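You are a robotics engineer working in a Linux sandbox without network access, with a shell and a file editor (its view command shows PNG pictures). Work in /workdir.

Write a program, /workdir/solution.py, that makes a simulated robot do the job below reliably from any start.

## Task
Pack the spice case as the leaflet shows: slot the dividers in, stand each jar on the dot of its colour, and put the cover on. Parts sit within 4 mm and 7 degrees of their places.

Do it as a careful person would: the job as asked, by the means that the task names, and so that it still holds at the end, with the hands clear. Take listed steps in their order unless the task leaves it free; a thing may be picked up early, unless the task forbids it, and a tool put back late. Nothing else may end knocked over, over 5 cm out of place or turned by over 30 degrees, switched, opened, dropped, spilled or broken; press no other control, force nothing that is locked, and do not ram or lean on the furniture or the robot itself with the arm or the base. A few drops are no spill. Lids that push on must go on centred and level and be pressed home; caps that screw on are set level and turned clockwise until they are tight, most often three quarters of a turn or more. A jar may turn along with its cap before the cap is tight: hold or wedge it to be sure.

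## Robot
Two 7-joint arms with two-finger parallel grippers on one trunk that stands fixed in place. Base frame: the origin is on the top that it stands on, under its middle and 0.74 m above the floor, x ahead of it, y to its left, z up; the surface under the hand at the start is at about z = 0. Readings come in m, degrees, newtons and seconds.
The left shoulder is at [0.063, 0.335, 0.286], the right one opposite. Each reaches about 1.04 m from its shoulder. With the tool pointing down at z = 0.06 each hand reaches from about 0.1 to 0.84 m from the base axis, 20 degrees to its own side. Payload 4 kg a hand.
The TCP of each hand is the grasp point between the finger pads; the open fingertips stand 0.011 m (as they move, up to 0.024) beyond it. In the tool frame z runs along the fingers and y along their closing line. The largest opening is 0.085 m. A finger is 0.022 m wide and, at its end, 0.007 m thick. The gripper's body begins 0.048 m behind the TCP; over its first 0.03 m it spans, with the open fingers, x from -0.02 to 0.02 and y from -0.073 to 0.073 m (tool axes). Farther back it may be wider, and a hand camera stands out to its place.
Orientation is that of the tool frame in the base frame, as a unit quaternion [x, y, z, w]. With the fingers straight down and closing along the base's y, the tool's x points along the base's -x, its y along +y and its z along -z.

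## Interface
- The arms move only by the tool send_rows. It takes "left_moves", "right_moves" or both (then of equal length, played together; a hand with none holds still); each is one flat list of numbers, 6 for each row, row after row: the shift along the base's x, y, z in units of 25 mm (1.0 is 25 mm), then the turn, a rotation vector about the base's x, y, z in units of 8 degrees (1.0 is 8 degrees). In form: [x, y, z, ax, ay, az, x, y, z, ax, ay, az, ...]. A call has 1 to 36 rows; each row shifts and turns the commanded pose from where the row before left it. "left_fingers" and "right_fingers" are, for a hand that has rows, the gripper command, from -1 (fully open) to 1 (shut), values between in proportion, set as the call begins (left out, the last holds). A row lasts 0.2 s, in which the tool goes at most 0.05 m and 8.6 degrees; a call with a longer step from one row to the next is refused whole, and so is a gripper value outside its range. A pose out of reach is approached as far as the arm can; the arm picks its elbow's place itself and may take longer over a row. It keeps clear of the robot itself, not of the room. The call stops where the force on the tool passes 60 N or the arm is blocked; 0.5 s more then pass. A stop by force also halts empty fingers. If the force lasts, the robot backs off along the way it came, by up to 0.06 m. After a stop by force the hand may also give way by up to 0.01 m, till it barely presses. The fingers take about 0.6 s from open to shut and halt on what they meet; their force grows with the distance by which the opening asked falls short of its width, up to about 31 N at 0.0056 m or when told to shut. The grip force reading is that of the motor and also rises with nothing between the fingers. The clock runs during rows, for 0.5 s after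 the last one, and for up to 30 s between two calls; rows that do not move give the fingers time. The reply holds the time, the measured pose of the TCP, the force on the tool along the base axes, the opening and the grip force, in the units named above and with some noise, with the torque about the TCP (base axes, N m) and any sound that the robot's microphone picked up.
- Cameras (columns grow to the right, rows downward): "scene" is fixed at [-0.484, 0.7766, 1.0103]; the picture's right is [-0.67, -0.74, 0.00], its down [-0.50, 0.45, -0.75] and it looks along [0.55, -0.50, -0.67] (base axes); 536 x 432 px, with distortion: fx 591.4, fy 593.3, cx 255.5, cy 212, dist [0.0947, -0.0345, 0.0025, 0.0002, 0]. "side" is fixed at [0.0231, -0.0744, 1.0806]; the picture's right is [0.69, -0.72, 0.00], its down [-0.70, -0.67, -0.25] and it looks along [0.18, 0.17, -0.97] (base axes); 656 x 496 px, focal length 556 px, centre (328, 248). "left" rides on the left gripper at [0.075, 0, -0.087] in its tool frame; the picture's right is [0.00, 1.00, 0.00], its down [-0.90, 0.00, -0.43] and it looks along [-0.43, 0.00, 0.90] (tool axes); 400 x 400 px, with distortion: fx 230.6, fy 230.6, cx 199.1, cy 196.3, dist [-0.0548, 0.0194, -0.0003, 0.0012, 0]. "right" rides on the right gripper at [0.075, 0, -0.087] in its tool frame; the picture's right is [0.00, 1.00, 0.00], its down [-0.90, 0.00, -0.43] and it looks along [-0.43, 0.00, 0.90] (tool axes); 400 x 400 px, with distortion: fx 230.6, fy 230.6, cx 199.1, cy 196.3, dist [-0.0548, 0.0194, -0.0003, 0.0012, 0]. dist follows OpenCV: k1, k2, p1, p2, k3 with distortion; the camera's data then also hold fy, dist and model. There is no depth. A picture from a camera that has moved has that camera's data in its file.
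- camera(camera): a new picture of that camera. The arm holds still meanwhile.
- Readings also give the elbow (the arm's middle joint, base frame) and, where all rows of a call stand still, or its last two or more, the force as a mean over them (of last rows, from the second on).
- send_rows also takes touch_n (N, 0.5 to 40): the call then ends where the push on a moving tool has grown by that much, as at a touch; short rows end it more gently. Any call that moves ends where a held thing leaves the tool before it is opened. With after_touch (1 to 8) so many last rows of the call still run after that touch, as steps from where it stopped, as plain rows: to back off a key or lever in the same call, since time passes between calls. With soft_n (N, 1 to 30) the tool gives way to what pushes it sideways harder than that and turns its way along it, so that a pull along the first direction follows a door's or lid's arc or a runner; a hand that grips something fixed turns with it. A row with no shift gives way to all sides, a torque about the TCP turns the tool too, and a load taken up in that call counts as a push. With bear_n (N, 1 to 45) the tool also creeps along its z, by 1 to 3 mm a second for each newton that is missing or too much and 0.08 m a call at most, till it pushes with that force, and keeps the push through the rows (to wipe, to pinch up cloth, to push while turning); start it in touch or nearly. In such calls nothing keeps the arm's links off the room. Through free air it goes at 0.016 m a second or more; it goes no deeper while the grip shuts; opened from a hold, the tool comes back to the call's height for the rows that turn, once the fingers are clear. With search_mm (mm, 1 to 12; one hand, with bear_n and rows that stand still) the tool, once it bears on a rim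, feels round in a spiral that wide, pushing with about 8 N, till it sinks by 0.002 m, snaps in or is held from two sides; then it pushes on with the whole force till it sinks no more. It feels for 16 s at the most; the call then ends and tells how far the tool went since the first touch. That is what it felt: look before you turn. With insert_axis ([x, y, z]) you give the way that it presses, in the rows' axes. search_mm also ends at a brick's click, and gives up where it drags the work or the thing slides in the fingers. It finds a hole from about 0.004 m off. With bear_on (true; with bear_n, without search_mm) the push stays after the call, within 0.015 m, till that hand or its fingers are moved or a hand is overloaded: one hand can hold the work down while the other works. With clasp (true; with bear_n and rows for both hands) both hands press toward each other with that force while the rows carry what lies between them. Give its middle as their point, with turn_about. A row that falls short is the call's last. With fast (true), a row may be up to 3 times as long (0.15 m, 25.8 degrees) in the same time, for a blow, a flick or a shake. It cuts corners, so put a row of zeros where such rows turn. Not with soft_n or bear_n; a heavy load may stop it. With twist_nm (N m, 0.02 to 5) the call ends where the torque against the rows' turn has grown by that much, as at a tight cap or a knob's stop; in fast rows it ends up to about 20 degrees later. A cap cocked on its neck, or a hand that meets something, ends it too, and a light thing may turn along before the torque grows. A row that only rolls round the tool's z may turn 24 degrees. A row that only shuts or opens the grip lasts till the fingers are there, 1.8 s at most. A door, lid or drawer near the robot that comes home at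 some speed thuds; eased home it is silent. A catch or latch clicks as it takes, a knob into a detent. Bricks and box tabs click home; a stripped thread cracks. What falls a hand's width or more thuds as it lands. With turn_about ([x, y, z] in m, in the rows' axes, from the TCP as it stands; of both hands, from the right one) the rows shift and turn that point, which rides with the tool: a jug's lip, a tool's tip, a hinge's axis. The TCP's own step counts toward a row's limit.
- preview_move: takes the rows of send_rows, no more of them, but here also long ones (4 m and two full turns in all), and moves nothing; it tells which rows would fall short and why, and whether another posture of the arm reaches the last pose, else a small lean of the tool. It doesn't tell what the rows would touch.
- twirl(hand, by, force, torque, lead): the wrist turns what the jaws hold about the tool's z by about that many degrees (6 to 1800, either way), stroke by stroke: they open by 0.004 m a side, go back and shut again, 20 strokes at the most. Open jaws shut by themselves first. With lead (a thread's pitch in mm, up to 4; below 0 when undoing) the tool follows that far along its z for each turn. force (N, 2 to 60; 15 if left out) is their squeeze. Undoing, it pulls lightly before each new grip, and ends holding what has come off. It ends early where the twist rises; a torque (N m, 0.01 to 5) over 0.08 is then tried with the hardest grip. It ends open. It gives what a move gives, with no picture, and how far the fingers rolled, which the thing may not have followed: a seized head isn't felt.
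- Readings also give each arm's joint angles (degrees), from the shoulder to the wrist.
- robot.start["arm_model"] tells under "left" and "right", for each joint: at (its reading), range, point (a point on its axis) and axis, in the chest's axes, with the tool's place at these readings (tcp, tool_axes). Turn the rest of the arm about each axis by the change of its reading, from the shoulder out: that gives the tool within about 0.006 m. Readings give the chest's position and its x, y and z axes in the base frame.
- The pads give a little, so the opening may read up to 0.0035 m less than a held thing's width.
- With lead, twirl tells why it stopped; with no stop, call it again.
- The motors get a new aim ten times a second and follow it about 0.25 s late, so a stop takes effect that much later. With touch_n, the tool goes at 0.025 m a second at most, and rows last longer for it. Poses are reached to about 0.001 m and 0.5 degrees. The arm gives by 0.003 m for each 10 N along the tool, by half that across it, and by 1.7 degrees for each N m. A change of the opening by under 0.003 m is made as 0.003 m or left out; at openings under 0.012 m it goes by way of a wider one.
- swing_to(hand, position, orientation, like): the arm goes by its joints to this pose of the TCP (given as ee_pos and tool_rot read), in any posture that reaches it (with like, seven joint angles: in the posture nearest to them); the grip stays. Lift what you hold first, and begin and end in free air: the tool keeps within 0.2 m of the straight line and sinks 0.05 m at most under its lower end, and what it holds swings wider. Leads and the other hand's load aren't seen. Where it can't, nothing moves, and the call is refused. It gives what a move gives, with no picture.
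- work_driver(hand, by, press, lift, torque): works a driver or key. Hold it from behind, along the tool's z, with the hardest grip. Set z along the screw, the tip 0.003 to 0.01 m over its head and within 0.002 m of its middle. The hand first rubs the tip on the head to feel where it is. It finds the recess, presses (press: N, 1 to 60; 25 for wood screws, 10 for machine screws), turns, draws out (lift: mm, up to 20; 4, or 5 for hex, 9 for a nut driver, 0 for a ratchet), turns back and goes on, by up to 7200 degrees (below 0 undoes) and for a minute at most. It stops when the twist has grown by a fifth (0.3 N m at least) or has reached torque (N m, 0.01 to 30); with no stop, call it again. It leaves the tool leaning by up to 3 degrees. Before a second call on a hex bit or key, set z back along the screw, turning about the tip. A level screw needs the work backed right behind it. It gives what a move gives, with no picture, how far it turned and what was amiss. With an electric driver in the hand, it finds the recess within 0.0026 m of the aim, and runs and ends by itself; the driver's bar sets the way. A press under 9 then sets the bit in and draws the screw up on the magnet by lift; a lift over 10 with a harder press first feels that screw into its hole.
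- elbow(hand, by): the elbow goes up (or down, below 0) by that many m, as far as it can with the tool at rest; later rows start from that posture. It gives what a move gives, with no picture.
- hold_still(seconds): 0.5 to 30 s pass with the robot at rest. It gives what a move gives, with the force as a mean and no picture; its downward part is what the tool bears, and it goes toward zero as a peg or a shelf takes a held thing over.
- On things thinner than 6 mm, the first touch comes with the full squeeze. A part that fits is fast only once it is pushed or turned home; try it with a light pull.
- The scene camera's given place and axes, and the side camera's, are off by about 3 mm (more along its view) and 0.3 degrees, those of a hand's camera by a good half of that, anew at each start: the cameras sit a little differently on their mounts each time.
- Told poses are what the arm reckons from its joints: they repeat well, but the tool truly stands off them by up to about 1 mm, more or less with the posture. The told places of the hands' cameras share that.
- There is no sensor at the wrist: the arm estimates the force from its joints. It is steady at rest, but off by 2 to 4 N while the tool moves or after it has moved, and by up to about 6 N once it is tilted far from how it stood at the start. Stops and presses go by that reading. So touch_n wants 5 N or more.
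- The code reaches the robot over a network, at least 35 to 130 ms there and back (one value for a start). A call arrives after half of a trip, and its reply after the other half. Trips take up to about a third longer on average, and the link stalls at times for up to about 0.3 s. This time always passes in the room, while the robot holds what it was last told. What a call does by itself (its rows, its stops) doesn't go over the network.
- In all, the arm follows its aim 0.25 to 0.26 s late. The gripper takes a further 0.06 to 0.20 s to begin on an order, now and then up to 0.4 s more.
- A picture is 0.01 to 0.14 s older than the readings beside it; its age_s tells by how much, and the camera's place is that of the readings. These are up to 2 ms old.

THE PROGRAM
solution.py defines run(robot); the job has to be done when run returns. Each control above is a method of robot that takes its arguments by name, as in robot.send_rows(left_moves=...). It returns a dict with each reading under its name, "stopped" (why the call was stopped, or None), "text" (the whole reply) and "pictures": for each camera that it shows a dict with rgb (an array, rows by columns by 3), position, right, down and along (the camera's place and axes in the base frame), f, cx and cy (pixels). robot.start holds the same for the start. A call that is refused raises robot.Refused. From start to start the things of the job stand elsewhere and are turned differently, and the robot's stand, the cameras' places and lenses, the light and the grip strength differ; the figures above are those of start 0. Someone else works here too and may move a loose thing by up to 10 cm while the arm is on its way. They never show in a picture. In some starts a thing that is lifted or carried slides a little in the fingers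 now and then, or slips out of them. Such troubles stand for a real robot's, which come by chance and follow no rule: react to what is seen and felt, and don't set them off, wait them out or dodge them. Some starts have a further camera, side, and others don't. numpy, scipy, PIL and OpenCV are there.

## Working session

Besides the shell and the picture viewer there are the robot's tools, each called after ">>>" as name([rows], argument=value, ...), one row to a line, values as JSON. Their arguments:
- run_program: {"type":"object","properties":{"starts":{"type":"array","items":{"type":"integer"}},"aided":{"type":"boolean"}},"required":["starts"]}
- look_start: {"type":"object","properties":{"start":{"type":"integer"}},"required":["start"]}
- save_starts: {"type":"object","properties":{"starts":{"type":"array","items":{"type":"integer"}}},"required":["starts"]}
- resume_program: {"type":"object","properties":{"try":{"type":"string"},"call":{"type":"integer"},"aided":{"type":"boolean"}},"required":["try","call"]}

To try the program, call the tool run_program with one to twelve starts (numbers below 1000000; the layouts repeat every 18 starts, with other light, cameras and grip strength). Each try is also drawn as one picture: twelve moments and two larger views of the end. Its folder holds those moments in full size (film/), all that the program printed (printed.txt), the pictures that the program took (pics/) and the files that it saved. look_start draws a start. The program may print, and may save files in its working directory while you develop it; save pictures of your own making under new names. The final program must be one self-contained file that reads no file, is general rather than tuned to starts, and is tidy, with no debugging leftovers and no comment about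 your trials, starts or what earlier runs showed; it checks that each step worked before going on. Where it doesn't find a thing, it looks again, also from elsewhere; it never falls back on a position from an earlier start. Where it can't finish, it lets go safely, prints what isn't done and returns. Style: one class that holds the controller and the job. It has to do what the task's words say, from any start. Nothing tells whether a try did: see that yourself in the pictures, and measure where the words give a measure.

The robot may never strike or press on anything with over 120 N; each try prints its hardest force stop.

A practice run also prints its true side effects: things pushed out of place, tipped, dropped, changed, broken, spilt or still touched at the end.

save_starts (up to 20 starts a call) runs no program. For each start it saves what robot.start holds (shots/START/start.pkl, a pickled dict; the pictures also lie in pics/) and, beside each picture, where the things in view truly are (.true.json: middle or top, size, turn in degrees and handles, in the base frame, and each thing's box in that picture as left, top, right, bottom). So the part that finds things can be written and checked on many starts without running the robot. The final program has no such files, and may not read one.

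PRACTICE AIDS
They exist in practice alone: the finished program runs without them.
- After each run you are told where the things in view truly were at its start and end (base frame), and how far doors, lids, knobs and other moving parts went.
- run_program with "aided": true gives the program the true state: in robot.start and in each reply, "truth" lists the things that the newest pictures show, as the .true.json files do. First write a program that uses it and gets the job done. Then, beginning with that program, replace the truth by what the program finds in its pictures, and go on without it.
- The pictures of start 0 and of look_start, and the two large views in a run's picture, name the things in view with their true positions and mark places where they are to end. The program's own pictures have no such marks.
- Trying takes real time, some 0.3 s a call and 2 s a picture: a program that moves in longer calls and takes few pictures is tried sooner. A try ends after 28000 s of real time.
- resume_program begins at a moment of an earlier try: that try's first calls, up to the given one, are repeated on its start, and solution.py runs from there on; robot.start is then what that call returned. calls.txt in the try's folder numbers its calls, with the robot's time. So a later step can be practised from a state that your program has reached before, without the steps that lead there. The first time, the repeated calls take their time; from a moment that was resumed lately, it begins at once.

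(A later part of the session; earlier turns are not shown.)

```bash
cd /workdir; cat src/a_head.py; cat src/e_job.py
```

```text
"""Packs the spice case: dividers in, each jar on the dot of its colour, cover on.

Poses are 4 x 4 matrices in the base frame; lengths are in metres, angles in degrees.
A thing's own frame has its origin in the middle of its bottom, x along its length and z up.
"""
import itertools
from types import SimpleNamespace

import cv2
import numpy as np
from numpy.linalg import inv, norm
from scipy.ndimage import gaussian_filter
from scipy.optimize import linear_sum_assignment
from scipy.spatial import KDTree
from scipy.spatial.transform import Rotation

HANDS = ("left", "right")
OTHER = {"left": "right", "right": "left"}
SIDE = {"left": 1, "right": -1}
UP = np.array([0.0, 0.0, 1.0])

# The robot: largest opening, TCP to wrist, the arm's two links, and a posture with the elbow up.
OPEN = 0.085
WRIST = 0.309
UPPER_ARM = 0.4208
FOREARM = 0.3143
POSTURE = [-15, 5, 0, 100, 0, 75, -45]
# Hands and loads cross the table above this height.
CRUISE = 0.105

# The case: pitch of its cells, and heights of its floor, its rim, the packed jars and the cover's lower edge.
CELL = 0.057
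FLOOR = 0.004
RIM = 0.05
CAPS = 0.074
COVER_SEAT = 0.0275
CELLS = [(i * CELL, j * CELL) for j in (0.5, -0.5) for i in (1, 0, -1)]

LONG = "long divider"
CROSS = ("first cross divider", "second cross divider")
DIVIDERS = (*CROSS, LONG)
HALF_LENGTH = {LONG: 0.083, **dict.fromkeys(CROSS, 0.0545)}
JARS = ("mint", "paprika", "turmeric", "sumac", "pepper", "salt")
# The leaflet's steps; within a step the order is free.
STEPS = ((LONG,), CROSS, JARS[:3], JARS[3:], ("cover",))
# The rack is the board with slots in which the dividers come, the tray the plain board for the jars.
THINGS = ("leaflet", "case", "cover", "rack", "tray", LONG, *CROSS, *JARS)
SLOTS = {LONG: [(0, -0.035, 0.009)], **dict.fromkeys(CROSS, [(-0.068, -0.105, 0.009), (0.068, -0.105, 0.009)])}

# Where the hands look from to see the whole table: target, distance, heading and slope of the view.
SURVEY = {"left": [((0.27, 0.4, 0), 0.42, 200, 30), ((0.27, 0.2, 0), 0.4, 195, 32),
                   ((0.42, 0.3, 0), 0.45, -90, 12), ((0.35, 0.03, 0), 0.42, -90, 18)],
          "right": [((0.42, -0.42, 0), 0.48, 90, 12), ((0.2, -0.42, 0), 0.45, 150, 25),
                    ((0.2, -0.1, 0), 0.45, 150, 22), ((0.42, -0.1, 0), 0.45, 90, 15)]}
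TABLE = (-0.05, 0.75, -0.75, 0.75)

# Middle and tolerance of log(red / green) and log(blue / green) against the table top,
# and of the log brightness against the bright parts of the picture.
COLOURS = {"mint": ((-0.82, -0.3, -0.6), (0.36, 0.36, 1.6)),
           "paprika": ((1.08, 0.1, -0.4), (0.52, 0.36, 1.6)),
           "turmeric": ((0.15, -1.5, -0.2), (0.28, 0.85, 1.5)),
           "sumac": ((0.5, 1.02, -0.8), (0.36, 0.45, 1.5)),
           "pepper": ((-0.1, 0.32, -2.0), (0.25, 0.3, 1.0)),
           "salt": ((-0.72, 0.9, -0.6), (0.34, 0.3, 1.5)),
           "teal": ((-0.7, 0.4, -0.8), (0.25, 0.17, 1.2)),
           "walnut": ((0.2, -0.14, -0.7), (0.12, 0.2, 0.9)),
           "birch": ((0.09, -0.12, -0.55), (0.13, 0.2, 0.95)),
           "white": ((-0.13, 0.28, 0.15), (0.1, 0.12, 0.45)),
           "grey": ((-0.22, 0.34, -0.5), (0.12, 0.15, 0.7)),
           "table": ((0, 0, -0.2), (0.13, 0.22, 0.8)),
           "ground": ((-0.07, 0.12, -0.2), (0.3, 0.45, 1.0))}


def shift(x=0.0, y=0.0, z=0.0):
    pose = np.eye(4)
    pose[:3, 3] = x, y, z
    return pose


def turn(x=0.0, y=0.0, z=0.0):
    pose = np.eye(4)
    pose[:3, :3] = cv2.Rodrigues(np.radians([x, y, z]))[0]
    return pose


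def apply(pose, points):
    return np.asarray(points) @ np.swapaxes(pose[..., :3, :3], -1, -2) + pose[..., None, :3, 3]


def rotvec(pose):
    return Rotation.from_matrix(pose[..., :3, :3]).as_rotvec(degrees=True)


def unit(vectors):
    return vectors / np.maximum(norm(vectors, axis=-1, keepdims=True), 1e-9)


def angle(a, b):
    return np.degrees(np.arccos(np.clip((a * b).sum(-1), -1, 1)))


def swing(a, b):
    """The shortest rotation vector that turns direction a into direction b."""
    return unit(np.cross(a, b)) * angle(a, b)[..., None]


def heading(vectors):
    return np.degrees(np.arctan2(vectors[..., 1], vectors[..., 0]))


def wrap(degrees):
    return (degrees + 180) % 360 - 180


def near(a, b, distance, degrees):
    return norm(a[:3, 3] - b[:3, 3]) < distance and norm(rotvec(a @ inv(b))) < degrees


def middle(pose):
    """A point inside a thing."""
    return apply(pose, [(0, 0, 0.03)])[0]


def excess(value, scale):
    """A cost that begins where a value passes zero."""
    return (np.maximum(value, 0) / scale) ** 2


def loop(corners):
    return list(zip(corners, corners[1:] + corners[:1]))


def rectangle(x, y, z):
    return [(x, y, z), (-x, y, z), (-x, -y, z), (x, -y, z)]


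def box_edges(x, y, low, high):
    bottom, top = rectangle(x, y, low), rectangle(x, y, high)
    return loop(bottom) + loop(top) + list(zip(bottom, top))


def circle(radius, z, x=0.0, y=0.0, count=28):
    return [(x + radius * np.cos(a), y + radius * np.sin(a), z) for a in np.arange(count) * 2 * np.pi / count]


def fingertip(opening):
    """How far the fingertips stand beyond the TCP."""
    return 0.024 - 0.013 * (opening / OPEN) ** 2.4


DOWN = turn(y=180)
UPSIDE_DOWN = shift(z=0.044) @ turn(x=180)
CAMERA_MOUNT = shift(0.075, 0, -0.0872) @ turn(y=-25.5) @ turn(z=90)
HOME = {hand: shift(0.36, SIDE[hand] * 0.45, 0.3) @ turn(z=180 + SIDE[hand] * 60) @ DOWN for hand in HANDS}


class Packer:
    """Sees with the hand cameras, plans for both arms and packs the case."""

    def __init__(self, robot):
        self.robot = robot
        self.random = np.random.default_rng(0)
        self.things = {}  # poses of the loose things that have been found
        self.sources = {}  # the pictures in which each was found
        self.packed = {}  # poses of the packed things in the case's frame
        self.cells = {}  # each jar's place in the case's frame
        self.load = None  # what a hand holds, and how
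        self.watched = None  # the pose of the holding hand that the free hand is watching
        self.overview = []  # the latest pictures of the whole table
        self.first_overview = []
        self.missed = []  # tool poses at which a grasp has failed
        self.shapes = {name: self.shape(name) for name in (*THINGS, "pads") if name != "case"}
        self.shapes["case"] = self.case_shape()
        self.grips = {name: self.kinds_of_grip(name) for step in STEPS for name in step}
        self.mount = {hand: CAMERA_MOUNT for hand in HANDS}
        self.table = {hand: np.array([0.19, -0.4, 0]) for hand in HANDS}
        self.tool, self.width, self.elbow, self.joints = {}, {}, {}, {}
        self.note(robot.start)
        model = robot.start["arm_model"]
        self.shoulder = {hand: np.add(robot.start["chest position"], model[hand]["point"][1]) for hand in HANDS}
        self.roll_sense = {hand: -np.sign(np.dot(model[hand]["axis"][6], model[hand]["tool_axes"][2])) for hand in HANDS}

    # ------------------------------------------------------------------ planning

    @staticmethod
    def fingertips(point, spin, lean, depth=0.0):
        """The frame of fingertips that come from a side and stand a depth past a point."""
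        return shift(*point) @ turn(z=spin) @ turn(y=lean) @ shift(z=-depth) @ DOWN

    @staticmethod
    def grip(width, opening, tips):
        """A kind of grip: the width that the fingers close on, the opening to come in with, and its tool poses."""
        return SimpleNamespace(width=width, opening=opening, grasps=np.array(tips) @ shift(z=-fingertip(width)))

    def kinds_of_grip(self, name):
        """A thing's grips in its frame: it is packed with the first; the second serves to pass it to the other hand."""
        def corner(lean):
            """How far the corner of a leaning finger lies below the middle of its tip."""
            return 0.011 * abs(np.sin(np.radians(lean)))

        if name == "cover":
            handle = [self.fingertips((0, 0, 0.052 + corner(lean)), spin, lean)
                      for spin in (0, 180) for lean in (0, -10, 10, -20, 20)]
            return [self.grip(0.006, 0.03, handle)]
        if name in JARS:
            cap = [self.fingertips((0, 0, 0.0625), spin, lean, (0.01 - corner(lean)) / np.cos(np.radians(lean)))
                   for spin in range(0, 360, 15) for lean in (0, -12, 12, -20, 20, -28, 28, -36, 36)]
            body = [self.fingertips((0, 0, 0.02), spin, lean, 0.008 if abs(lean) < 140 else -0.002)
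                    for spin in range(0, 360, 10) for lean in range(-180, 180, 15) if abs(lean) > 70]
            return [self.grip(0.036, 0.056, cap), self.grip(0.05, 0.07, body)]
        top = [self.fingertips((x, 0, 0.022 + corner(lean)), spin, lean) for x in ((0,) if name == LONG else (-0.022, 0.022))
               for spin in (0, 180) for lean in range(-36, 37, 6)]
        faces = [turn(z=end) @ self.fingertips((HALF_LENGTH[name] - 0.016, 0, 0.022), 0, lean) @ turn(z=spin)
                 for end in (0, 180) for spin in (0, 180) for lean in range(-15, 200, 15)]
        return [self.grip(0.003, 0.024, top), self.grip(0.003, 0.02, faces)]

    def edge_grips(self, name, pose):
        """The grips across the long edges of a divider that lies flat or leans, with the fingers nearly straight down."""
        roll = np.degrees(np.arctan2(pose[2, 2], pose[2, 1]))
        grips = []
        for slant in {0, round((roll + 90) % 180 - 90)} if name in DIVIDERS else ():
            sine, cosine = abs(np.sin(np.radians(slant))), np.cos(np.radians(slant))
            facing = turn(x=slant + 180 * (abs(roll) > 90) - 90)
            tips = [shift(s * (HALF_LENGTH[name] - inset), 0, 0.022) @ facing @ self.fingertips((0, 0, 0), spin, 0, 0.022 * sine + 0.003)
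                    for s in (-1, 1) for inset in (0.012, 0.022, 0.034, 0.046) for spin in (0, 180)]
            width = 0.044 * cosine + 0.003 * sine
            grips += [self.grip(width, width + 0.011, tips)] * bool(abs(slant) < 35)
        return grips

    def places(self, name):
        """The poses at which a thing sits in the case."""
        if name in JARS:
            place, turns = shift(*self.cells[name], FLOOR), range(0, 360, 15)
        elif name in CROSS:
            place, turns = shift((CROSS.index(name) - 0.5) * CELL, 0, FLOOR), (90, -90)
        else:
            place, turns = shift(z=FLOOR if name == LONG else COVER_SEAT), (0, 180)
        return np.array([self.things["case"] @ place @ turn(z=z) for z in turns])

    def free_places(self, name, blocked):
        """Poses on bare table or board to which a jar or the cover can be moved, well away from some points."""
        pose = self.things[name]
        if pose[2, 2] > 0.7:
            stance = turn(z=heading(pose[:3, 0]))
        else:
            stance = shift(z=0.025) @ turn(*swing(pose[:3, 2], unit(pose[:3, 2] * (1, 1, 0)))) @ shift(*-middle(pose)) @ pose
        spots = np.array(list(itertools.product(np.arange(0.14, 0.5, 0.015), np.arange(-0.5, 0.5, 0.015), [0])))
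        outlines = spots[:, None] + apply(stance, self.load_balls(name, np.eye(4))[::3, :3]) * (1.1, 1.1, 0)
        bare = np.max([np.max([self.evidence([p], look, outlines) for p in self.overview + self.first_overview], 0).mean(1)
                       for look in ("table", "grey")], 0)
        room = self.gap(outlines + 0.02 * UP, self.obstacles(name, "tray")).min(1)
        away = KDTree(blocked[:, :2]).query(outlines[..., :2])[0].min(1)
        reach = np.min([norm(spots[:, :2] - self.shoulder[hand][:2], axis=1) for hand in HANDS], 0)
        costs = (excess(0.9 - bare, 0.15) + excess(0.05 - room, 0.025) + excess(0.07 - away, 0.025) + excess(np.abs(reach - 0.38) - 0.08, 0.07)
                 + 5 * norm(spots - pose[:3, 3], axis=1) + 3 * norm(spots - self.things["case"][:3, 3], axis=1))
        chosen = []
        for i in np.argsort(costs):
            if len(chosen) < 4 and room[i] > 0.02 and bare[i] > 0.5 and all(norm(spots[i] - spot) > 0.05 for spot in chosen):
                chosen.append(spots[i])
        return [shift(*spot) @ turn(z=z) @ stance for spot in chosen for z in range(0, 360 if name in JARS else 1, 20)]

    def crowding(self, name, poses, stations, margin):
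        """A cost for a hand that comes close to other things at its stations (distance back, opening)."""
        solids = self.obstacles(name)
        room = np.min([self.clearance(poses @ shift(z=-back), self.hand_balls(opening), solids) for back, opening in stations], 0)
        rear = np.array([ball for ball in self.hand_balls(OPEN) if ball[2] < -0.09])
        return np.where(room > 0.001, 3 * excess(margin - room, margin), np.inf) + excess(CRUISE - self.clearance(poses, rear, []), 0.03)

    def put_costs(self, hand, name, starts, grasps, goals, width):
        """The cost of carrying a thing from tool poses with their grasps (rows) to each of the goals (columns)."""
        puts = goals[None] @ grasps[:, None]
        costs = np.maximum(self.strain(hand, puts), self.strain(hand, shift(z=0.09) @ puts))
        costs += np.abs(self.split(hand, puts)[2] - self.split(hand, starts)[2][:, None]) / 300 + 0.3 * puts[..., 0, 1] ** 2
        usable = np.isfinite(costs)
        if usable.any():
            costs[usable] += self.crowding(name, puts[usable], ((0, width + 0.009), (0.05, width + 0.009), (0.09, OPEN)), 0.008)
        return costs

    def options(self, name, goals=None):
        """The ways of taking a thing to one of the goals or, with none, up for the other hand; best first."""
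        pose, options = self.things[name], []
        grips = self.grips[name] + self.edge_grips(name, pose)
        for grip in grips if goals is None else grips[:1] if pose[2, 2] > 0.7 else grips[1:] if goals[0][2, 2] < 0.7 else ():
            grasps = grip.grasps[(pose @ grip.grasps)[:, 2, 2] < -0.6]
            if not len(grasps):
                continue
            picks = pose @ grasps
            low = 0.0045 * (name in DIVIDERS and grip.width > 0.01)
            common = self.crowding(name, picks, ((low, grip.width), (low, grip.opening), (0.035, OPEN), (0.09, OPEN)), 0.015)
            common += (angle(picks[:, :3, 2], -UP) / 25) ** 2 + [sum(near(pick, miss, 0.008, 10) for miss in self.missed) for pick in picks]
            for hand in HANDS:
                costs = (common + np.maximum(self.strain(hand, picks), self.strain(hand, picks @ shift(z=-0.09)))
                         + 2 * norm(picks[:, :2, 3] - self.shoulder[hand][:2], axis=1)
                         + excess(-SIDE[hand] * picks[:, 1, 3] - 0.15, 0.1)
                         + np.abs(self.split(hand, picks)[2] - self.roll(hand)) / 720)
                usable = np.flatnonzero(np.isfinite(costs))
                if goals is None:
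                    rest = [[self.handing_costs(name, inv(grasp), grip.width).min()] for grasp in grasps[usable]]
                else:
                    rest = self.put_costs(hand, name, picks[usable], grasps[usable], np.array(goals), grip.width) if len(usable) else []
< truncated lines 301-437 >
...and=hand, name=name, width=plan.width, grip=inv(plan.grasp), origin=self.things.pop(name))
                return True
            self.fingers(hand, plan.opening)
        self.missed.append(pick)
        self.back_off(hand)
        return False

    def pick(self, plan):
        """Takes a thing and lifts it; tells whether it is held."""
        if not self.take(plan):
            self.review(middle(self.things[plan.name]), lost=plan.name)
            return False
        self.follow(plan.hand, [shift(z=0.02) @ self.tool[plan.hand], plan.lift @ self.tool[plan.hand]], step=0.01)
        return self.gripping()

    def gripping(self):
        """Whether the load is still between the fingers; if it has slipped out, it is looked for."""
        if self.load and self.width[self.load.hand] < 0.5 * self.load.width:
            load, self.load = self.load, None
            place = middle(self.tool[load.hand] @ load.grip)
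            self.robot.hold_still(seconds=3)
            self.follow(load.hand, [shift(z=0.04) @ self.tool[load.hand]])
            self.fingers(load.hand, OPEN)
            self.review(place, lost=load.name)
        return self.load is not None

    def release(self):
        load, self.load = self.load, None
        self.things[load.name], self.sources[load.name] = self.tool[load.hand] @ load.grip, []
        self.fingers(load.hand, load.width + 0.009)
        self.back_off(load.hand)

    def push(self, name):
        """Pushes a fallen divider that no hand can take, and looks where it has got to; tells whether that was tried."""
        for hand, start, step in self.pushes(name)[:6]:
            self.park(OTHER[hand])
            path = self.way(hand, shift(z=0.07) @ start)
            if path and self.in_reach(hand, [*path, start, shift(*step) @ start]) and self.follow(hand, path):
                self.missed.append(start)
                self.fingers(hand, 0)
                self.follow(hand, [shift(z=-0.002) @ start], step=0.003, touch_n=6)
                self.follow(hand, [shift(*step) @ self.tool[hand]], step=0.003, touch_n=12)
                self.follow(hand, [shift(*-0.003 * unit(step)) @ self.tool[hand], shift(z=0.09) @ self.tool[hand]], step=0.02)
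                self.fingers(hand, OPEN)
                self.review(middle(self.things[name]) + step, lost=name)
                return True
        return False

    def hand_over(self):
        """Passes the load to the other hand, which takes it the way it is packed; tells whether that hand has it."""
        load = self.load
        hand, name = load.hand, load.name
        for offer, plan in self.meetings(hand, name, load.grip, load.width):
            self.park(plan.hand)
            path = self.way(hand, offer)
            arrived = path and self.in_reach(hand, path) and self.follow(hand, path)
            if not self.gripping():
                return False
            if not arrived or not self.sight(with_case=False)[0]:
                continue
            self.load, self.things[name], self.sources[name] = None, self.tool[hand] @ load.grip, [self.look(hand)]
            pick = self.things[name] @ plan.grasp
            path = self.way(plan.hand, pick @ shift(z=-0.09))
            if path and self.in_reach(plan.hand, [*path, pick]) and self.take(plan):
                self.load.origin = None
                self.fingers(hand, load.width + 0.016)
                self.back_off(hand)
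                self.park(hand)
                return self.gripping()
            self.load = load
            del self.things[name]
        self.park(OTHER[hand])
        self.set_down(load.origin)
        return False

    def pictures(self, hand):
        """What a hand's camera shows, and the other's if it is watching."""
        return [self.look(hand)] + ([self.look(OTHER[hand])] if self.watched is not None else [])

    def sight(self, with_case=True):
        """Measures the load in the fingers and the case together; tells for each whether it was seen."""
        load, pictures = self.load, self.pictures(self.load.hand)
        tool, best = pictures[0].tool, None
        for scale in (1, 3):
            rocking = 0.4 if load.width < 0.01 else 1.5 if load.name in JARS else 5
            spread = (0.003 * scale, 0.0003, 0.003 * scale, rocking, 3.5 * scale, 0.3)
            guesses = [self.guess(load.name, tool @ load.grip, spread, tool @ shift(z=0.015))]
            guesses += [self.loose_guess("case", self.things["case"], 0.7)] * with_case
            self.fit(guesses, pictures, self.others(*(guess.name for guess in guesses)))
            if not best or guesses[0].quality > best[0].quality:
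                best = guesses
            if best[0].quality > 0.62:
                break
        seen = [guess.quality > 0.45 for guess in best]
        if seen[0]:
            load.grip = inv(tool) @ best[0].pose
        if with_case and seen[1]:
            self.things["case"] = best[1].pose
        return seen

    def best_place(self):
        """The load's place in the case that suits the hand best, or None if it can reach none."""
        load, places = self.load, self.places(self.load.name)
        costs = self.put_costs(load.hand, load.name, self.tool[load.hand][None], inv(load.grip)[None], places, load.width)[0]
        costs -= 2 * np.array([near(self.tool[load.hand], place @ inv(load.grip), 0.2, 8) for place in places])
        return places[costs.argmin()] if np.isfinite(costs.min()) else None

    def hover(self, goal):
        """The tool's pose when the load is just above all that is in the case."""
        top = CAPS if set(JARS) & set(self.packed) else RIM
        return shift(z=top + 0.008 - goal[2, 3]) @ goal @ inv(self.load.grip)

    def watch(self, goal):
        """Has the free hand look at the load and the case from the side, clear of the other hand's way down and up."""
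        load = self.load
        if self.watched is None:
            put = goal @ inv(load.grip)
            points = np.vstack([apply(self.tool[load.hand], self.load_balls(load.name, load.grip)[::4, :3]),
                                apply(self.things["case"], rectangle(0.0875, 0.059, RIM) + rectangle(0.0875, 0.059, 0))])
            across = heading(put[:3, 1])
            if self.go_to_view(OTHER[load.hand], points, (0.28, 0.32), (55, 45, 35),
                               lambda bearing: 2 * np.sin(np.radians(bearing - across)) ** 2,
                               self.hand_solids(put, load.width) + self.hand_solids(put @ shift(z=-0.09), OPEN)):
                self.watched = self.tool[load.hand]

    def aim(self):
        """Brings the load over its place until the pictures show it there; returns that place, or None."""
        hand = self.load.hand
        for _ in range(6):
            goal = self.best_place()
            if goal is None:
                break
            if self.watched is not None and not near(self.watched, self.hover(goal), 0.02, 12):
                self.park(OTHER[hand])
            arrived = self.travel(hand, self.hover(goal))
            if arrived and self.gripping():
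                self.watch(goal)
                load_seen, case_seen = self.sight()
            if not self.gripping():
                break
            if not arrived or not load_seen:
                self.park(OTHER[hand])
                if not arrived:
                    self.park(hand)
            elif not case_seen:
                self.review(middle(self.things["case"]), lost="case")
                self.search("case")
            elif self.best_place() is not None and near(self.tool[hand], self.hover(self.best_place()), 0.005, 3):
                return self.best_place()
        return None

    def misfit(self, name, pose):
        """How a pose differs from the thing's place in the case: sideways, in height and in angle."""
        places = self.places(name)
        error = inv(places[np.argmax(places[:, :3, 0] @ pose[:3, 0])]) @ pose
        off = middle(error) - middle(np.eye(4))
        if name in DIVIDERS and off[2] < 0.04:
            # Between the walls its ends and bottom are hidden, and it has no play along its length.
            off *= (0.4, 1, 0.5 if off[2] < 0.01 else 1)
        return norm(off[:2]), off[2], angle(error[:3, 2], UP) if name in JARS else norm(rotvec(error))

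    def lower(self, goal, offset, touch):
        """Lowers the load from above its place, first just past the rim and then home; tells whether it got there."""
        load = self.load
        aside = shift(*offset * unit(np.cross(self.tool[load.hand][:3, 1], UP)))
        if not self.settle(load.hand, aside @ shift(z=RIM + 0.004 - goal[2, 3]) @ goal @ inv(load.grip)):
            return False
        for height in (0,) if load.name in JARS else (RIM - 0.01 - goal[2, 3], 0):
            self.follow(load.hand, [aside @ shift(z=height - 0.001) @ goal @ inv(load.grip)], step=0.003, touch_n=touch)
            if self.width[load.hand] < 0.5 * load.width or not all(self.sight()):
                return False
            sideways, high, turned = self.misfit(load.name, self.tool[load.hand] @ load.grip)
            if sideways > 0.0035 or high > height + 0.0025 or turned > 3:
                return False
            places = self.places(load.name)
            goal, aside = places[np.argmax(places[:, :3, 0] @ goal[:3, 0])], np.eye(4)
        return True

    def insert(self):
        """Puts the load in its place; where it catches, it is lifted and tried again a little to one side."""
        hand, name = self.load.hand, self.load.name
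        for offset, touch in ((0, 7), (0, 9), (0.0012, 9), (-0.0012, 9), (0.0024, 12), (-0.0024, 12)):
            goal = self.aim()
            if goal is None:
                break
            above = self.hover(goal)[2, 3]
            if self.lower(goal, offset, touch):
                self.release()
                self.inspect(name, self.pictures(hand))
                break
            self.follow(hand, [shift(z=max(above - self.tool[hand][2, 3], 0)) @ self.tool[hand]], step=0.01)
            if not self.gripping():
                break
        if self.watched is not None:
            self.park(OTHER[hand])
        if self.load:
            self.set_down(self.load.origin)

    def inspect(self, name, pictures):
        """Measures a thing that has been let go together with the case, from elsewhere too if need be."""
        place = middle(self.things[name])
        for _ in range(2):
            guesses = [self.loose_guess(each, self.things[each], 0.6) for each in (name, "case")]
            if pictures and min(guess.quality for guess in self.fit(guesses, pictures, self.others(name, "case"))) > 0.45:
                self.things.update({guess.name: guess.pose for guess in guesses})
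                self.sources[name] = pictures
                return
            pictures = self.look_round(place, 0.3, 2)
        self.review(place, lost=name)

    def set_down(self, goal):
        """Sets the load down at a pose or, with none, upright on a free spot, and looks where it has come to rest."""
        load = self.load
        if goal is None:
            self.things[load.name] = self.places(load.name)[0]
            goals = np.array(self.free_places(load.name, self.things["case"][None, :3, 3]) or [self.things[load.name]])
            del self.things[load.name]
            goal = goals[self.put_costs(load.hand, load.name, self.tool[load.hand][None], inv(load.grip)[None], goals, load.width).argmin()]
        self.travel(load.hand, shift(z=0.04) @ goal @ inv(load.grip))
        if self.gripping():
            self.sight(with_case=False)
            self.settle(load.hand, shift(z=0.02) @ goal @ inv(load.grip))
            self.follow(load.hand, [shift(z=-0.002) @ goal @ inv(load.grip)], step=0.003, touch_n=7)
            self.release()
            self.review(middle(goal))

    # ------------------------------------------------------------------ the job

    def in_place(self, name):
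        """Whether a thing is packed; one that has been seen in its place counts as a part of the case from then on."""
        if name in self.things:
            sideways, high, turned = self.misfit(name, self.things[name])
            if sideways < 0.0035 and abs(high) < 0.003 and turned < 5:
                del self.things[name]
                self.packed[name] = inv(self.things["case"]) @ self.places(name)[0]
                self.shapes["case"] = self.case_shape()
        return name in self.packed

    def effort(self, name):
        """Which thing comes first: one that lies on the case, then the one that is easiest to pack."""
        if name not in self.things:
            return np.inf
        if (np.abs(middle(inv(self.things["case"]) @ self.things[name])[:2]) < (0.11, 0.08)).all():
            return -1
        options = self.options(name, self.places(name))
        return options[0].cost if options else 1000

    def advance(self, names):
        """Packs one of the things, directly or by way of the other hand, or else clears the way to one."""
        names = sorted(names, key=self.effort)
        self.search("case")
        self.search(names[0])
        names = [name for name in names if name in self.things]
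        for name in names:
            plan = self.plan(name, self.places(name))
            if plan or name != "cover" and self.things[name][2, 2] < 0.9 and (plan := self.plan(name)):
                if self.pick(plan) and (plan.goal is not None or self.hand_over()):
                    self.insert()
                return
        for name in names:
            if name in DIVIDERS and not any(self.alike(name, self.things[name], slot, 0.015, 10) for slot in self.slots(name)):
                if self.push(name):
                    return
            plan = self.clearing(name) or name != "cover" and self.plan(name)
            if plan:
                if self.pick(plan):
                    if plan.goal is not None:
                        self.set_down(plan.goal)
                    elif self.hand_over():
                        self.insert()
                return
        raise RuntimeError(f"no hand can take the {names[0]}")

    def run(self):
        try:
            self.survey()
            for step in STEPS:
                for _ in range(8 + 2 * len(step)):
                    left = [name for name in step if not self.in_place(name)]
                    if not left:
                        break
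                    self.advance(left)
                else:
                    raise RuntimeError(f"the {left[0]} does not go into its place")
            print("The case is packed.")
        except (RuntimeError, self.robot.Refused) as reason:
            print(f"Stopped: {reason}. Not packed: {', '.join(name for step in STEPS for name in step if name not in self.packed)}.")
            if self.load:
                self.set_down(self.load.origin)
        for hand in HANDS:
            self.park(hand)


def run(robot):
    Packer(robot).run()
```

```bash
cd /workdir; sed -n 112,262p src/e_job.py
```

```text
                         + excess(-SIDE[hand] * picks[:, 1, 3] - 0.15, 0.1)
                         + np.abs(self.split(hand, picks)[2] - self.roll(hand)) / 720)
                usable = np.flatnonzero(np.isfinite(costs))
                if goals is None:
                    rest = [[self.handing_costs(name, inv(grasp), grip.width).min()] for grasp in grasps[usable]]
                else:
                    rest = self.put_costs(hand, name, picks[usable], grasps[usable], np.array(goals), grip.width) if len(usable) else []
                options += [SimpleNamespace(name=name, hand=hand, grasp=grasps[i], width=grip.width, opening=grip.opening,
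                                            goal=None if goals is None else goals[np.argmin(row)], cost=costs[i] + min(row))
                            for i, row in zip(usable, rest) if np.isfinite(min(row))]
        return sorted(options, key=lambda option: option.cost)

    def handing_costs(self, name, held, width):
        """For each packing grasp, a cost for coming close to the hand that holds the thing at a pose in its tool frame."""
        grip, holder = self.grips[name][0], self.hand_solids(np.eye(4), width + 0.012)
        room = np.inf
        for back, opening in ((0, grip.opening), (0.035, OPEN)):
            balls = self.hand_balls(opening)
            room = np.minimum(room, (self.gap(apply(held @ grip.grasps @ shift(z=-back), balls[:, :3]), holder) - balls[:, 3]).min(1))
        between = angle((held @ grip.grasps)[:, :3, 2], UP)
        return np.where(room > 0.006, excess(0.025 - room, 0.015) + excess(between - 100, 50), np.inf)

    def meetings(self, hand, name, held, width):
        """Tool poses at which a hand can offer a thing, each with a plan for the other hand to take it; best first."""
        def awkwardness(hand, poses):
            lean = angle(poses[..., :3, 2], -UP)
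            return self.strain(hand, poses) + excess(lean - 45, 20) + excess(0.4 + SIDE[hand] * poses[..., 1, 2], 0.4)

        taker, grip, places = OTHER[hand], self.grips[name][0], self.places(name)
        costs = self.handing_costs(name, held, width) + (angle(grip.grasps[:, :3, 2], -UP) / 25) ** 2
        costs += self.put_costs(taker, name, places[0] @ grip.grasps, grip.grasps, places, grip.width).min(1)
        chosen = np.argsort(costs)[:min(30, np.isfinite(costs).sum())]
        offers = np.array([shift(x, y, 0.2) @ turn(z=SIDE[hand] * 90 + z) @ turn(y=lean) @ turn(z=spin) @ DOWN
                           for x in (0.3, 0.4) for y in (-0.1, 0, 0.1) for z in range(-60, 61, 20)
                           for lean in (20, 35, 50, 65, 80) for spin in range(0, 360, 20)])
        takes = (offers @ held)[:, None] @ grip.grasps[chosen]
        costs = (costs[chosen] + awkwardness(hand, offers)[:, None]
                 + np.maximum(awkwardness(taker, takes), awkwardness(taker, takes @ shift(z=-0.09))))
        found = []
        for i, j in zip(*np.unravel_index(np.argsort(costs, axis=None)[:min(300, np.isfinite(costs).sum())], costs.shape)):
            if len(found) < 6 and not any(near(offers[i], offer, 0.05, 25) for offer, _ in found) \
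                    and self.clearance([offers[i], takes[i, j]], self.hand_balls(OPEN), self.obstacles(name)).min() > 0.03:
                found.append((offers[i], SimpleNamespace(name=name, hand=taker, grasp=grip.grasps[chosen[j]],
                                                         width=grip.width, opening=grip.opening)))
        return found

    def lift(self, name, pick, balls):
        """The pose to which a thing is raised; it steps aside from what overhangs it."""
        steps = [shift(z=0.05)] + [shift(*point) for point in circle(0.025, 0.05, count=8)]
        room = [self.clearance([shift(z=z) @ step @ pick for z in (-0.015, 0, 0.03, 0.06)], balls, self.obstacles(name)).min() for step in steps]
        return steps[np.argmax(room) if room[0] < 0.006 else 0]

    def plan(self, name, goals=None):
        """The best option for which there is a route that the arm can follow."""
        failed = []
        for plan in self.options(name, goals):
            hand, pick = plan.hand, self.things[name] @ plan.grasp
            if len(failed) == 12 or any(h == hand and near(pick, pose, 0.03, 16) for h, pose in failed):
                continue
            failed.append((hand, pick))
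            self.park(OTHER[hand])
            loaded = np.vstack([self.hand_balls(plan.width), self.load_balls(name, inv(plan.grasp))])
            plan.lift = self.lift(name, pick, loaded)
            there = self.way(hand, pick @ shift(z=-0.09))
            if goals is None:
                if there and self.meetings(hand, name, inv(plan.grasp), plan.width) and self.in_reach(hand, [*there, pick, plan.lift @ pick]):
                    return plan
                continue
            put = plan.goal @ plan.grasp
            across = self.route(hand, plan.lift @ pick, shift(z=0.08) @ put, self.split(hand, pick)[2], loaded,
                                self.obstacles(name) + self.arm_solids(OTHER[hand]))
            if there and across and self.in_reach(hand, [*there, pick, *across, put]):
                return plan
        return None

    def clearing(self, name):
        """A plan that moves the nearest jar or the cover away from a thing or from its place in the case."""
        outline = self.load_balls(name, np.eye(4))[::3, :3]
        points = np.vstack([apply(self.things[name], outline), apply(self.places(name)[0], outline)])
        gaps = {other: self.gap(points, self.solids({other: pose})).min()
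                for other, pose in self.things.items() if other in (*JARS, "cover") and other != name}
        for other in sorted(gaps, key=gaps.get):
            goals = self.free_places(other, points) if gaps[other] < 0.07 else []
            plan = goals and self.plan(other, goals)
            if plan:
                return plan
        return None

    def pushes(self, name):
        """Ways to push a fallen divider by an edge to where it is easier to take, best first.

        Each is a hand, a tool pose with the shut fingers beside that edge, and a shift.
        """
        pose, solids, found = self.things[name], self.obstacles(name), []
        outline = apply(pose, self.load_balls(name, np.eye(4))[:, :3]) + 0.003 * UP
        for (a, b), slant in itertools.product(apply(pose, self.sides(name)), (0, -30, 30)):
            inward = unit((a + b - 2 * apply(pose, [(0, 0, 0.022)])[0]) * (-1, -1, 0))
            way = turn(z=slant)[:3, :3] @ inward
            tips = list(itertools.product((0.5, 0.35, 0.65, 0.15, 0.85), range(0, 360, 45), (0, -15, 15)))
            starts = self.grip(0, 0, [self.fingertips(a + t * (b - a) - 0.017 * inward - 0.003 * UP, heading(inward) + spin, lean)
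                                      for t, spin, lean in tips]).grasps
            common = np.array([3 * abs(t - 0.5) + abs(lean) / 15 + abs(slant) / 30 for t, _, lean in tips])
            common += [sum(near(start, miss, 0.012, 180) for miss in self.missed) for start in starts]
            for reach in (0.02, 0.04, 0.06):
                lines = np.array([shift(*t * (reach + 0.008) * way) @ starts for t in (0, 0.5, 1)])
                costs = common + np.max([self.crowding(name, poses, ((0.007, 0), (0.05, 0)), 0.005) for poses in lines], 0)
                costs = np.array([costs + self.strain(hand, lines).max(0) + 2 * norm(a - self.shoulder[hand]) for hand in HANDS])
                if np.isfinite(costs.min()):
                    i, j = np.unravel_index(costs.argmin(), costs.shape)
                    self.things[name] = shift(*reach * way) @ pose
                    taking = min([option.cost for option in self.options(name)] + [12])
                    blocked = np.mean(self.gap(outline + np.linspace(0 * way, reach * way, 12)[:, None], solids) < 0)
                    found.append((costs.min() + taking + 200 * blocked + 20 * reach, HANDS[i], starts[j], (reach + 0.008) * way))
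            self.things[name] = pose
        return [each[1:] for each in sorted(found, key=lambda each: each[0])]

    # ------------------------------------------------------------------ handling

    def back_off(self, hand, distance=0.09):
        self.follow(hand, [self.tool[hand] @ shift(z=-distance)], step=0.02)
        self.fingers(hand, OPEN)

    def take(self, plan):
        """Closes a hand on a thing, looking at it twice on the way in; tells whether it has it."""
        hand, name = plan.hand, plan.name
        for back in (0.09, 0.035):
            before = self.things[name]
            station = before @ plan.grasp @ shift(z=-back)
            if not (self.travel(hand, station) if back == 0.09 else self.follow(hand, [station], step=0.015)):
                return False
            picture = self.look(hand)
            alone = self.refine(name, before, [picture])
            if alone.quality < 0.5 or name in JARS and alone.colour < 0.3 or not self.alike(name, before, alone.pose, 0.012, 15):
                self.back_off(hand, 0.09 - back)
                return False
            self.sources[name] = [picture, *self.sources[name]]
            pose = self.refine(name, before, self.sources[name]).pose
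            self.things[name] = pose if self.alike(name, before, pose, 0.012, 15) else alone.pose
        pick = self.things[name] @ plan.grasp
        self.fingers(hand, plan.opening)
        if self.settle(hand, pick @ shift(z=-0.028)) and self.settle(hand, pick):
            self.fingers(hand, 0)
            if abs(self.width[hand] - plan.width) < 0.0012 + 0.06 * plan.width:
                self.load = SimpleNamespace(hand=hand, name=name, width=plan.width, grip=inv(plan.grasp), origin=self.things.pop(name))
                return True
            self.fingers(hand, plan.opening)
        self.missed.append(pick)
        self.back_off(hand)
        return False

    def pick(self, plan):
```

```bash
cd /workdir; cat src/c_find.py
```

```text
    # ------------------------------------------------------------------ finding things

    def evidence(self, pictures, look, points):
        """How much the pictures show a look at these points (rows by columns by 3)."""
        total = count = 0.0
        for picture in pictures:
            pixels, _, inside = self.project(picture, points)
            pixels = pixels.astype(np.float32)
            inside = inside * cv2.remap(picture.clear, pixels, None, cv2.INTER_NEAREST)
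            total = total + inside * cv2.remap(self.match(picture, look), pixels, None, cv2.INTER_LINEAR) / 255
            count = count + inside
        return (total / (count + 0.1)).astype(np.float32)

    def colouring(self, name, pose, pictures):
        """How well the pictures' colours fit the thing at a pose, from 0 to 1."""
        groups = [np.mean([self.evidence(pictures, look, apply(pose, [[point]])) for look, point in group])
                  for group in self.shapes[name].marks]
        return np.prod(groups) ** (1 / len(groups))

    def scan(self, name, stances, pictures, area):
        """Poses in an area (x from, x to, y from, y to) at which all groups of the thing's marks fit, best first."""
        step, marks = 0.004, self.shapes[name].marks
        pad = int(max(norm(point) for group in marks for _, point in group) / step) + 12
        xs, ys = (np.arange(low - pad * step, high + pad * step, step) for low, high in (area[:2], area[2:]))
        floor = np.dstack([*np.meshgrid(xs, ys, indexing="ij"), np.zeros((len(xs), len(ys)))])
        layers, peaks = {}, []

        def layer(look, point):
            i, j, k = np.round(point / step).astype(int)
            if (look, k) not in layers:
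                layers[look, k] = self.evidence(pictures, look, floor + (0, 0, k * step))
            return layers[look, k][pad + i:len(xs) - pad + i, pad + j:len(ys) - pad + j]

        for stance in stances:
            score = np.prod([sum(layer(look, apply(stance, [point])[0]) for look, point in group) / len(group) for group in marks], 0)
            tops = np.argwhere((score == cv2.dilate(score, np.ones((9, 9)))) & (score > 0.25 ** len(marks)))
            for i, j in tops[np.argsort(-score[tuple(tops.T)])[:10]]:
                peaks.append((score[i, j], shift(xs[pad + i], ys[pad + j]) @ stance))
        return [pose for _, pose in sorted(peaks, key=lambda peak: -peak[0])]

    def support(self, pictures, segments):
        """In how many of the pictures a straight edge runs along each segment (any shape by 2 by 3)."""
        total = 0.0
        for picture in pictures:
            pixels = self.project(picture, segments)[0] @ (1, 1j)
            line = pixels[..., 1] - pixels[..., 0]
            points = pixels[..., :1] + line[..., None] * np.linspace(0.06, 0.94, 10) + (0.5 + 0.5j)
            columns, rows = points.real.astype(int), points.imag.astype(int)
            inside = (columns >= 0) & (columns < picture.size[0]) & (rows >= 0) & (rows < picture.size[1])
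            grain = (self.grain(picture)[rows * inside, columns * inside] * inside).mean(-1)
            total = total + np.maximum(-(grain * line.conj() ** 2).real, 0) / (np.abs(line) ** 2 + 40)
        return total

    def strange_edges(self, pictures, area):
        """Long straight edges over an area that belong to no known thing, plainest first."""
        heights = np.array(list(itertools.product(np.arange(0, 0.09, 0.003), repeat=2)))
        solids, found = self.solids(self.others()), []
        for picture in pictures:
            eye = self.eye(picture)
            grey = (70 * np.log(picture.tone.mean(-1).clip(0) / 10 + 1)).clip(0, 255).astype(np.uint8)
            lines = cv2.createLineSegmentDetector().detect(grey)[0]
            for ends in [] if lines is None else lines.reshape(-1, 2, 2):
                rays = np.column_stack([(ends - picture.centre) / picture.focal, (1, 1)]) @ eye[:3, :3].T
                if rays[:, 2].max() > -0.2 or not picture.clear[tuple(ends.mean(0)[::-1].astype(int))]:
                    continue
                segments = eye[:3, 3] + rays * ((heights - eye[2, 3]) / rays[:, 2])[..., None]
                level, centres = norm(segments[:, 1, :2] - segments[:, 0, :2], axis=1), segments.mean(1)[:, :2]
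                segments = segments[(level > 0.035) & (level < 0.175) & (np.ptp(heights, axis=1) < level)
                                    & ((centres > area[::2]) & (centres < area[1::2])).all(1)]
                if len(segments):
                    scores = self.support([p for p in pictures if p is not picture], segments)
                    best = segments[scores.argmax()]
                    if np.mean(self.gap(np.linspace(*best, 6), solids) < 0.002) < 0.6:
                        found.append((scores.max(), best))
        return [segment for _, segment in sorted(found, key=lambda each: -each[0])]

    @staticmethod
    def sides(name):
        """The four sides of a divider."""
        half = HALF_LENGTH[name]
        return np.array(loop([(half, 0, 0), (half, 0, 0.044), (-half, 0, 0.044), (-half, 0, 0)]))

    def fallen(self, name, pictures, area):
        """Poses of a divider that has one of the strange edges as its own, best first."""
        half, found = HALF_LENGTH[name], []
        body = np.array([(x, 0, z) for x in np.linspace(-half, half, 7) for z in (0.002, 0.022, 0.042)])
        for start, end in self.strange_edges(pictures, area)[:80]:
            play = half - norm(end - start) / 2 + 0.004
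            if play > 0:
                edge = shift(*(start + end) / 2) @ turn(z=heading(end - start)) @ turn(y=angle(unit(end - start), UP) - 90)
                poses = np.array([edge @ shift(x) @ turn(x=roll) for x in np.arange(-play, play, 0.004) for roll in range(0, 360, 8)])
                poses = poses[apply(poses, body)[..., 2].min(1) > -0.004]
                scores = self.support(pictures, apply(poses[:, None], self.sides(name))).sum(1)
                scores *= 1 - np.mean(self.gap(apply(poses, body), self.solids(self.others(name))) < 0.001, axis=1)
                found += [(scores[i], poses[i]) for i in np.argsort(-scores)[:1]]
        return [pose for _, pose in sorted(found, key=lambda each: -each[0])]

    @staticmethod
    def alike(name, a, b, distance, degrees):
        """Whether two poses of a thing are nearly the same, its symmetries aside."""
        turned = angle(a[:3, 2], b[:3, 2])
        if name not in JARS:
            twist = angle(a[:3, 0], b[:3, 0])
            turned = max(turned, twist if name in ("case", "rack") else min(twist, 180 - twist))
        return turned < degrees and norm(middle(a) - middle(b)) < distance

    def slots(self, name):
        return [self.things["rack"] @ shift(*slot) for slot in SLOTS.get(name, ())] if "rack" in self.things else []

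    def homes(self, name):
        """Where a thing belongs: in the board's slots and in the case."""
        return self.slots(name) + ([self.places(name)[0]] if self.cells and name in sum(STEPS, ()) else [])

    def prospects(self, name, pictures, area):
        """Lists of poses at which a thing may be: where it belongs, where it may rest, where it may have fallen."""
        yield self.homes(name)
        if name in JARS:
            def stances(heights, tilts):
                return [shift(z=height) @ turn(z=z) @ turn(y=tilt) @ shift(z=-0.035)
                        for height in heights for tilt in tilts for z in range(0, 360 if tilt % 180 else 1, 30)]

            yield self.scan(name, stances([0.04], [0]) + stances([0.029], [90]), pictures, area)
            yield self.scan(name, stances(np.arange(0.036, 0.11, 0.016), range(0, 181, 30)), pictures, area)
        elif name in DIVIDERS:
            yield self.fallen(name, pictures, area)
        elif name == "cover":
            yield self.scan(name, [shift(z=0.008) @ turn(z=z) for z in range(0, 180, 4)], pictures, area)
            yield self.scan(name, [shift(z=height) @ turn(z=z) @ turn(*tilt) for z in range(0, 360, 8) for height, tilt in
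                                   ((0.04, (0, 0)), (0.07, (0, 0)), (0.028, (25, 0)), (0.028, (0, 18)), (0.04, (40, 0)), (0.045, (0, 30)))],
                            pictures, area)
        else:
            yield self.scan(name, [turn(z=z) for z in (range(-30, 31, 5) if name == "leaflet" else range(0, 360, 6))], pictures, area)

    def loose_guess(self, name, pose, scale=1.0):
        """A guess for a thing that rests somewhere near a pose."""
        if name in JARS:
            spread, axes = (0.005, 0.005, 0.005, 9, 9, 0), pose @ shift(z=0.035)
        elif any(self.alike(name, pose, slot, 0.015, 10) for slot in self.slots(name)):
            spread, axes = (0.005, 0.004, 0.0005, 1, 0.2, 2), pose @ shift(z=0.022)
        elif name in DIVIDERS:
            spread, axes = (0.004, 0.004, 0.004, 5, 2.5, 2.5), pose @ shift(z=0.022)
        elif name == "cover":
            spread, axes = (0.006, 0.006, 0.004, 3, 3, 3), pose @ shift(z=0.04)
        else:
            pose = axes = shift(z=-pose[2, 3]) @ pose
            spread = (0.005, 0.005, 0.001, 0, 0, 3)
        return self.guess(name, pose, np.multiply(spread, scale), axes)

    def others(self, *names):
        """The poses of all things but the named ones, a held one included."""
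        poses = dict(self.things)
        if self.load:
            poses[self.load.name] = self.tool[self.load.hand] @ self.load.grip
        return {name: pose for name, pose in poses.items() if name not in names}

    def sunken(self, name, pose, depth):
        """Whether a thing would lie mostly inside others, by a depth, or reach below the table."""
        body = apply(pose, [point for _, point in self.shapes[name].marks[0]])
        solids = self.solids(self.others(name, "leaflet", *DIVIDERS * (name == "rack")))
        return np.mean(self.gap(body, solids) < -depth) > 0.45 or apply(pose, self.shapes[name].edges)[..., 2].min() < -0.007

    def refine(self, name, pose, pictures):
        """Fits a thing that rests near a pose, and rates how well edges and colours bear it out."""
        def fitted(pose, scale):
            return self.fit([self.loose_guess(name, pose, scale)], pictures, self.others(name))[0]

        guess = fitted(pose, 1)
        if name in JARS and guess.quality < 0.56:
            guess = fitted(guess.pose, 1)
        if guess.quality > 0.4:
            guess = fitted(guess.pose, 0.6)
        guess.colour = self.colouring(name, guess.pose, pictures)
        guess.likely = guess.quality > 0.48 and guess.quality + guess.colour > 1 and not self.sunken(name, guess.pose, 0)
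        return guess

    def right_way_up(self, name, pose, pictures):
        """A divider's pose or that pose upside down, whichever has its notches where the pictures show them."""
        poses = (pose, pose @ UPSIDE_DOWN)
        return max(poses, key=lambda each: self.support(pictures, apply(each, self.shapes[name].edges[12:])).sum())

    def find(self, name, pictures, area=TABLE):
        """Notes the pose at which the thing fits the pictures best and no other thing is; tells whether it fits anywhere."""
        guesses = []
        for poses in self.prospects(name, pictures, area):
            tried = []
            for pose in poses:
                if len(tried) >= (3 if any(guess.quality > 0.58 and guess.colour > 0.62 for guess in guesses) else 16):
                    break
                if not any(self.alike(name, pose, other, 0.02, 25) for other in tried) and not self.sunken(name, pose, -0.001):
                    tried.append(pose)
                    guesses.append(self.refine(name, pose, pictures))
            best = max((guess for guess in guesses if guess.likely), key=lambda guess: 2 * guess.quality + guess.colour, default=None)
            if best and best.quality > 0.56:
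                break
        if best:
            self.things[name], self.sources[name] = best.pose, pictures
            if name in DIVIDERS and not any(self.alike(name, best.pose, pose, 0.015, 8) for pose in self.homes(name)):
                self.things[name] = self.right_way_up(name, best.pose, pictures)
        return best is not None
```

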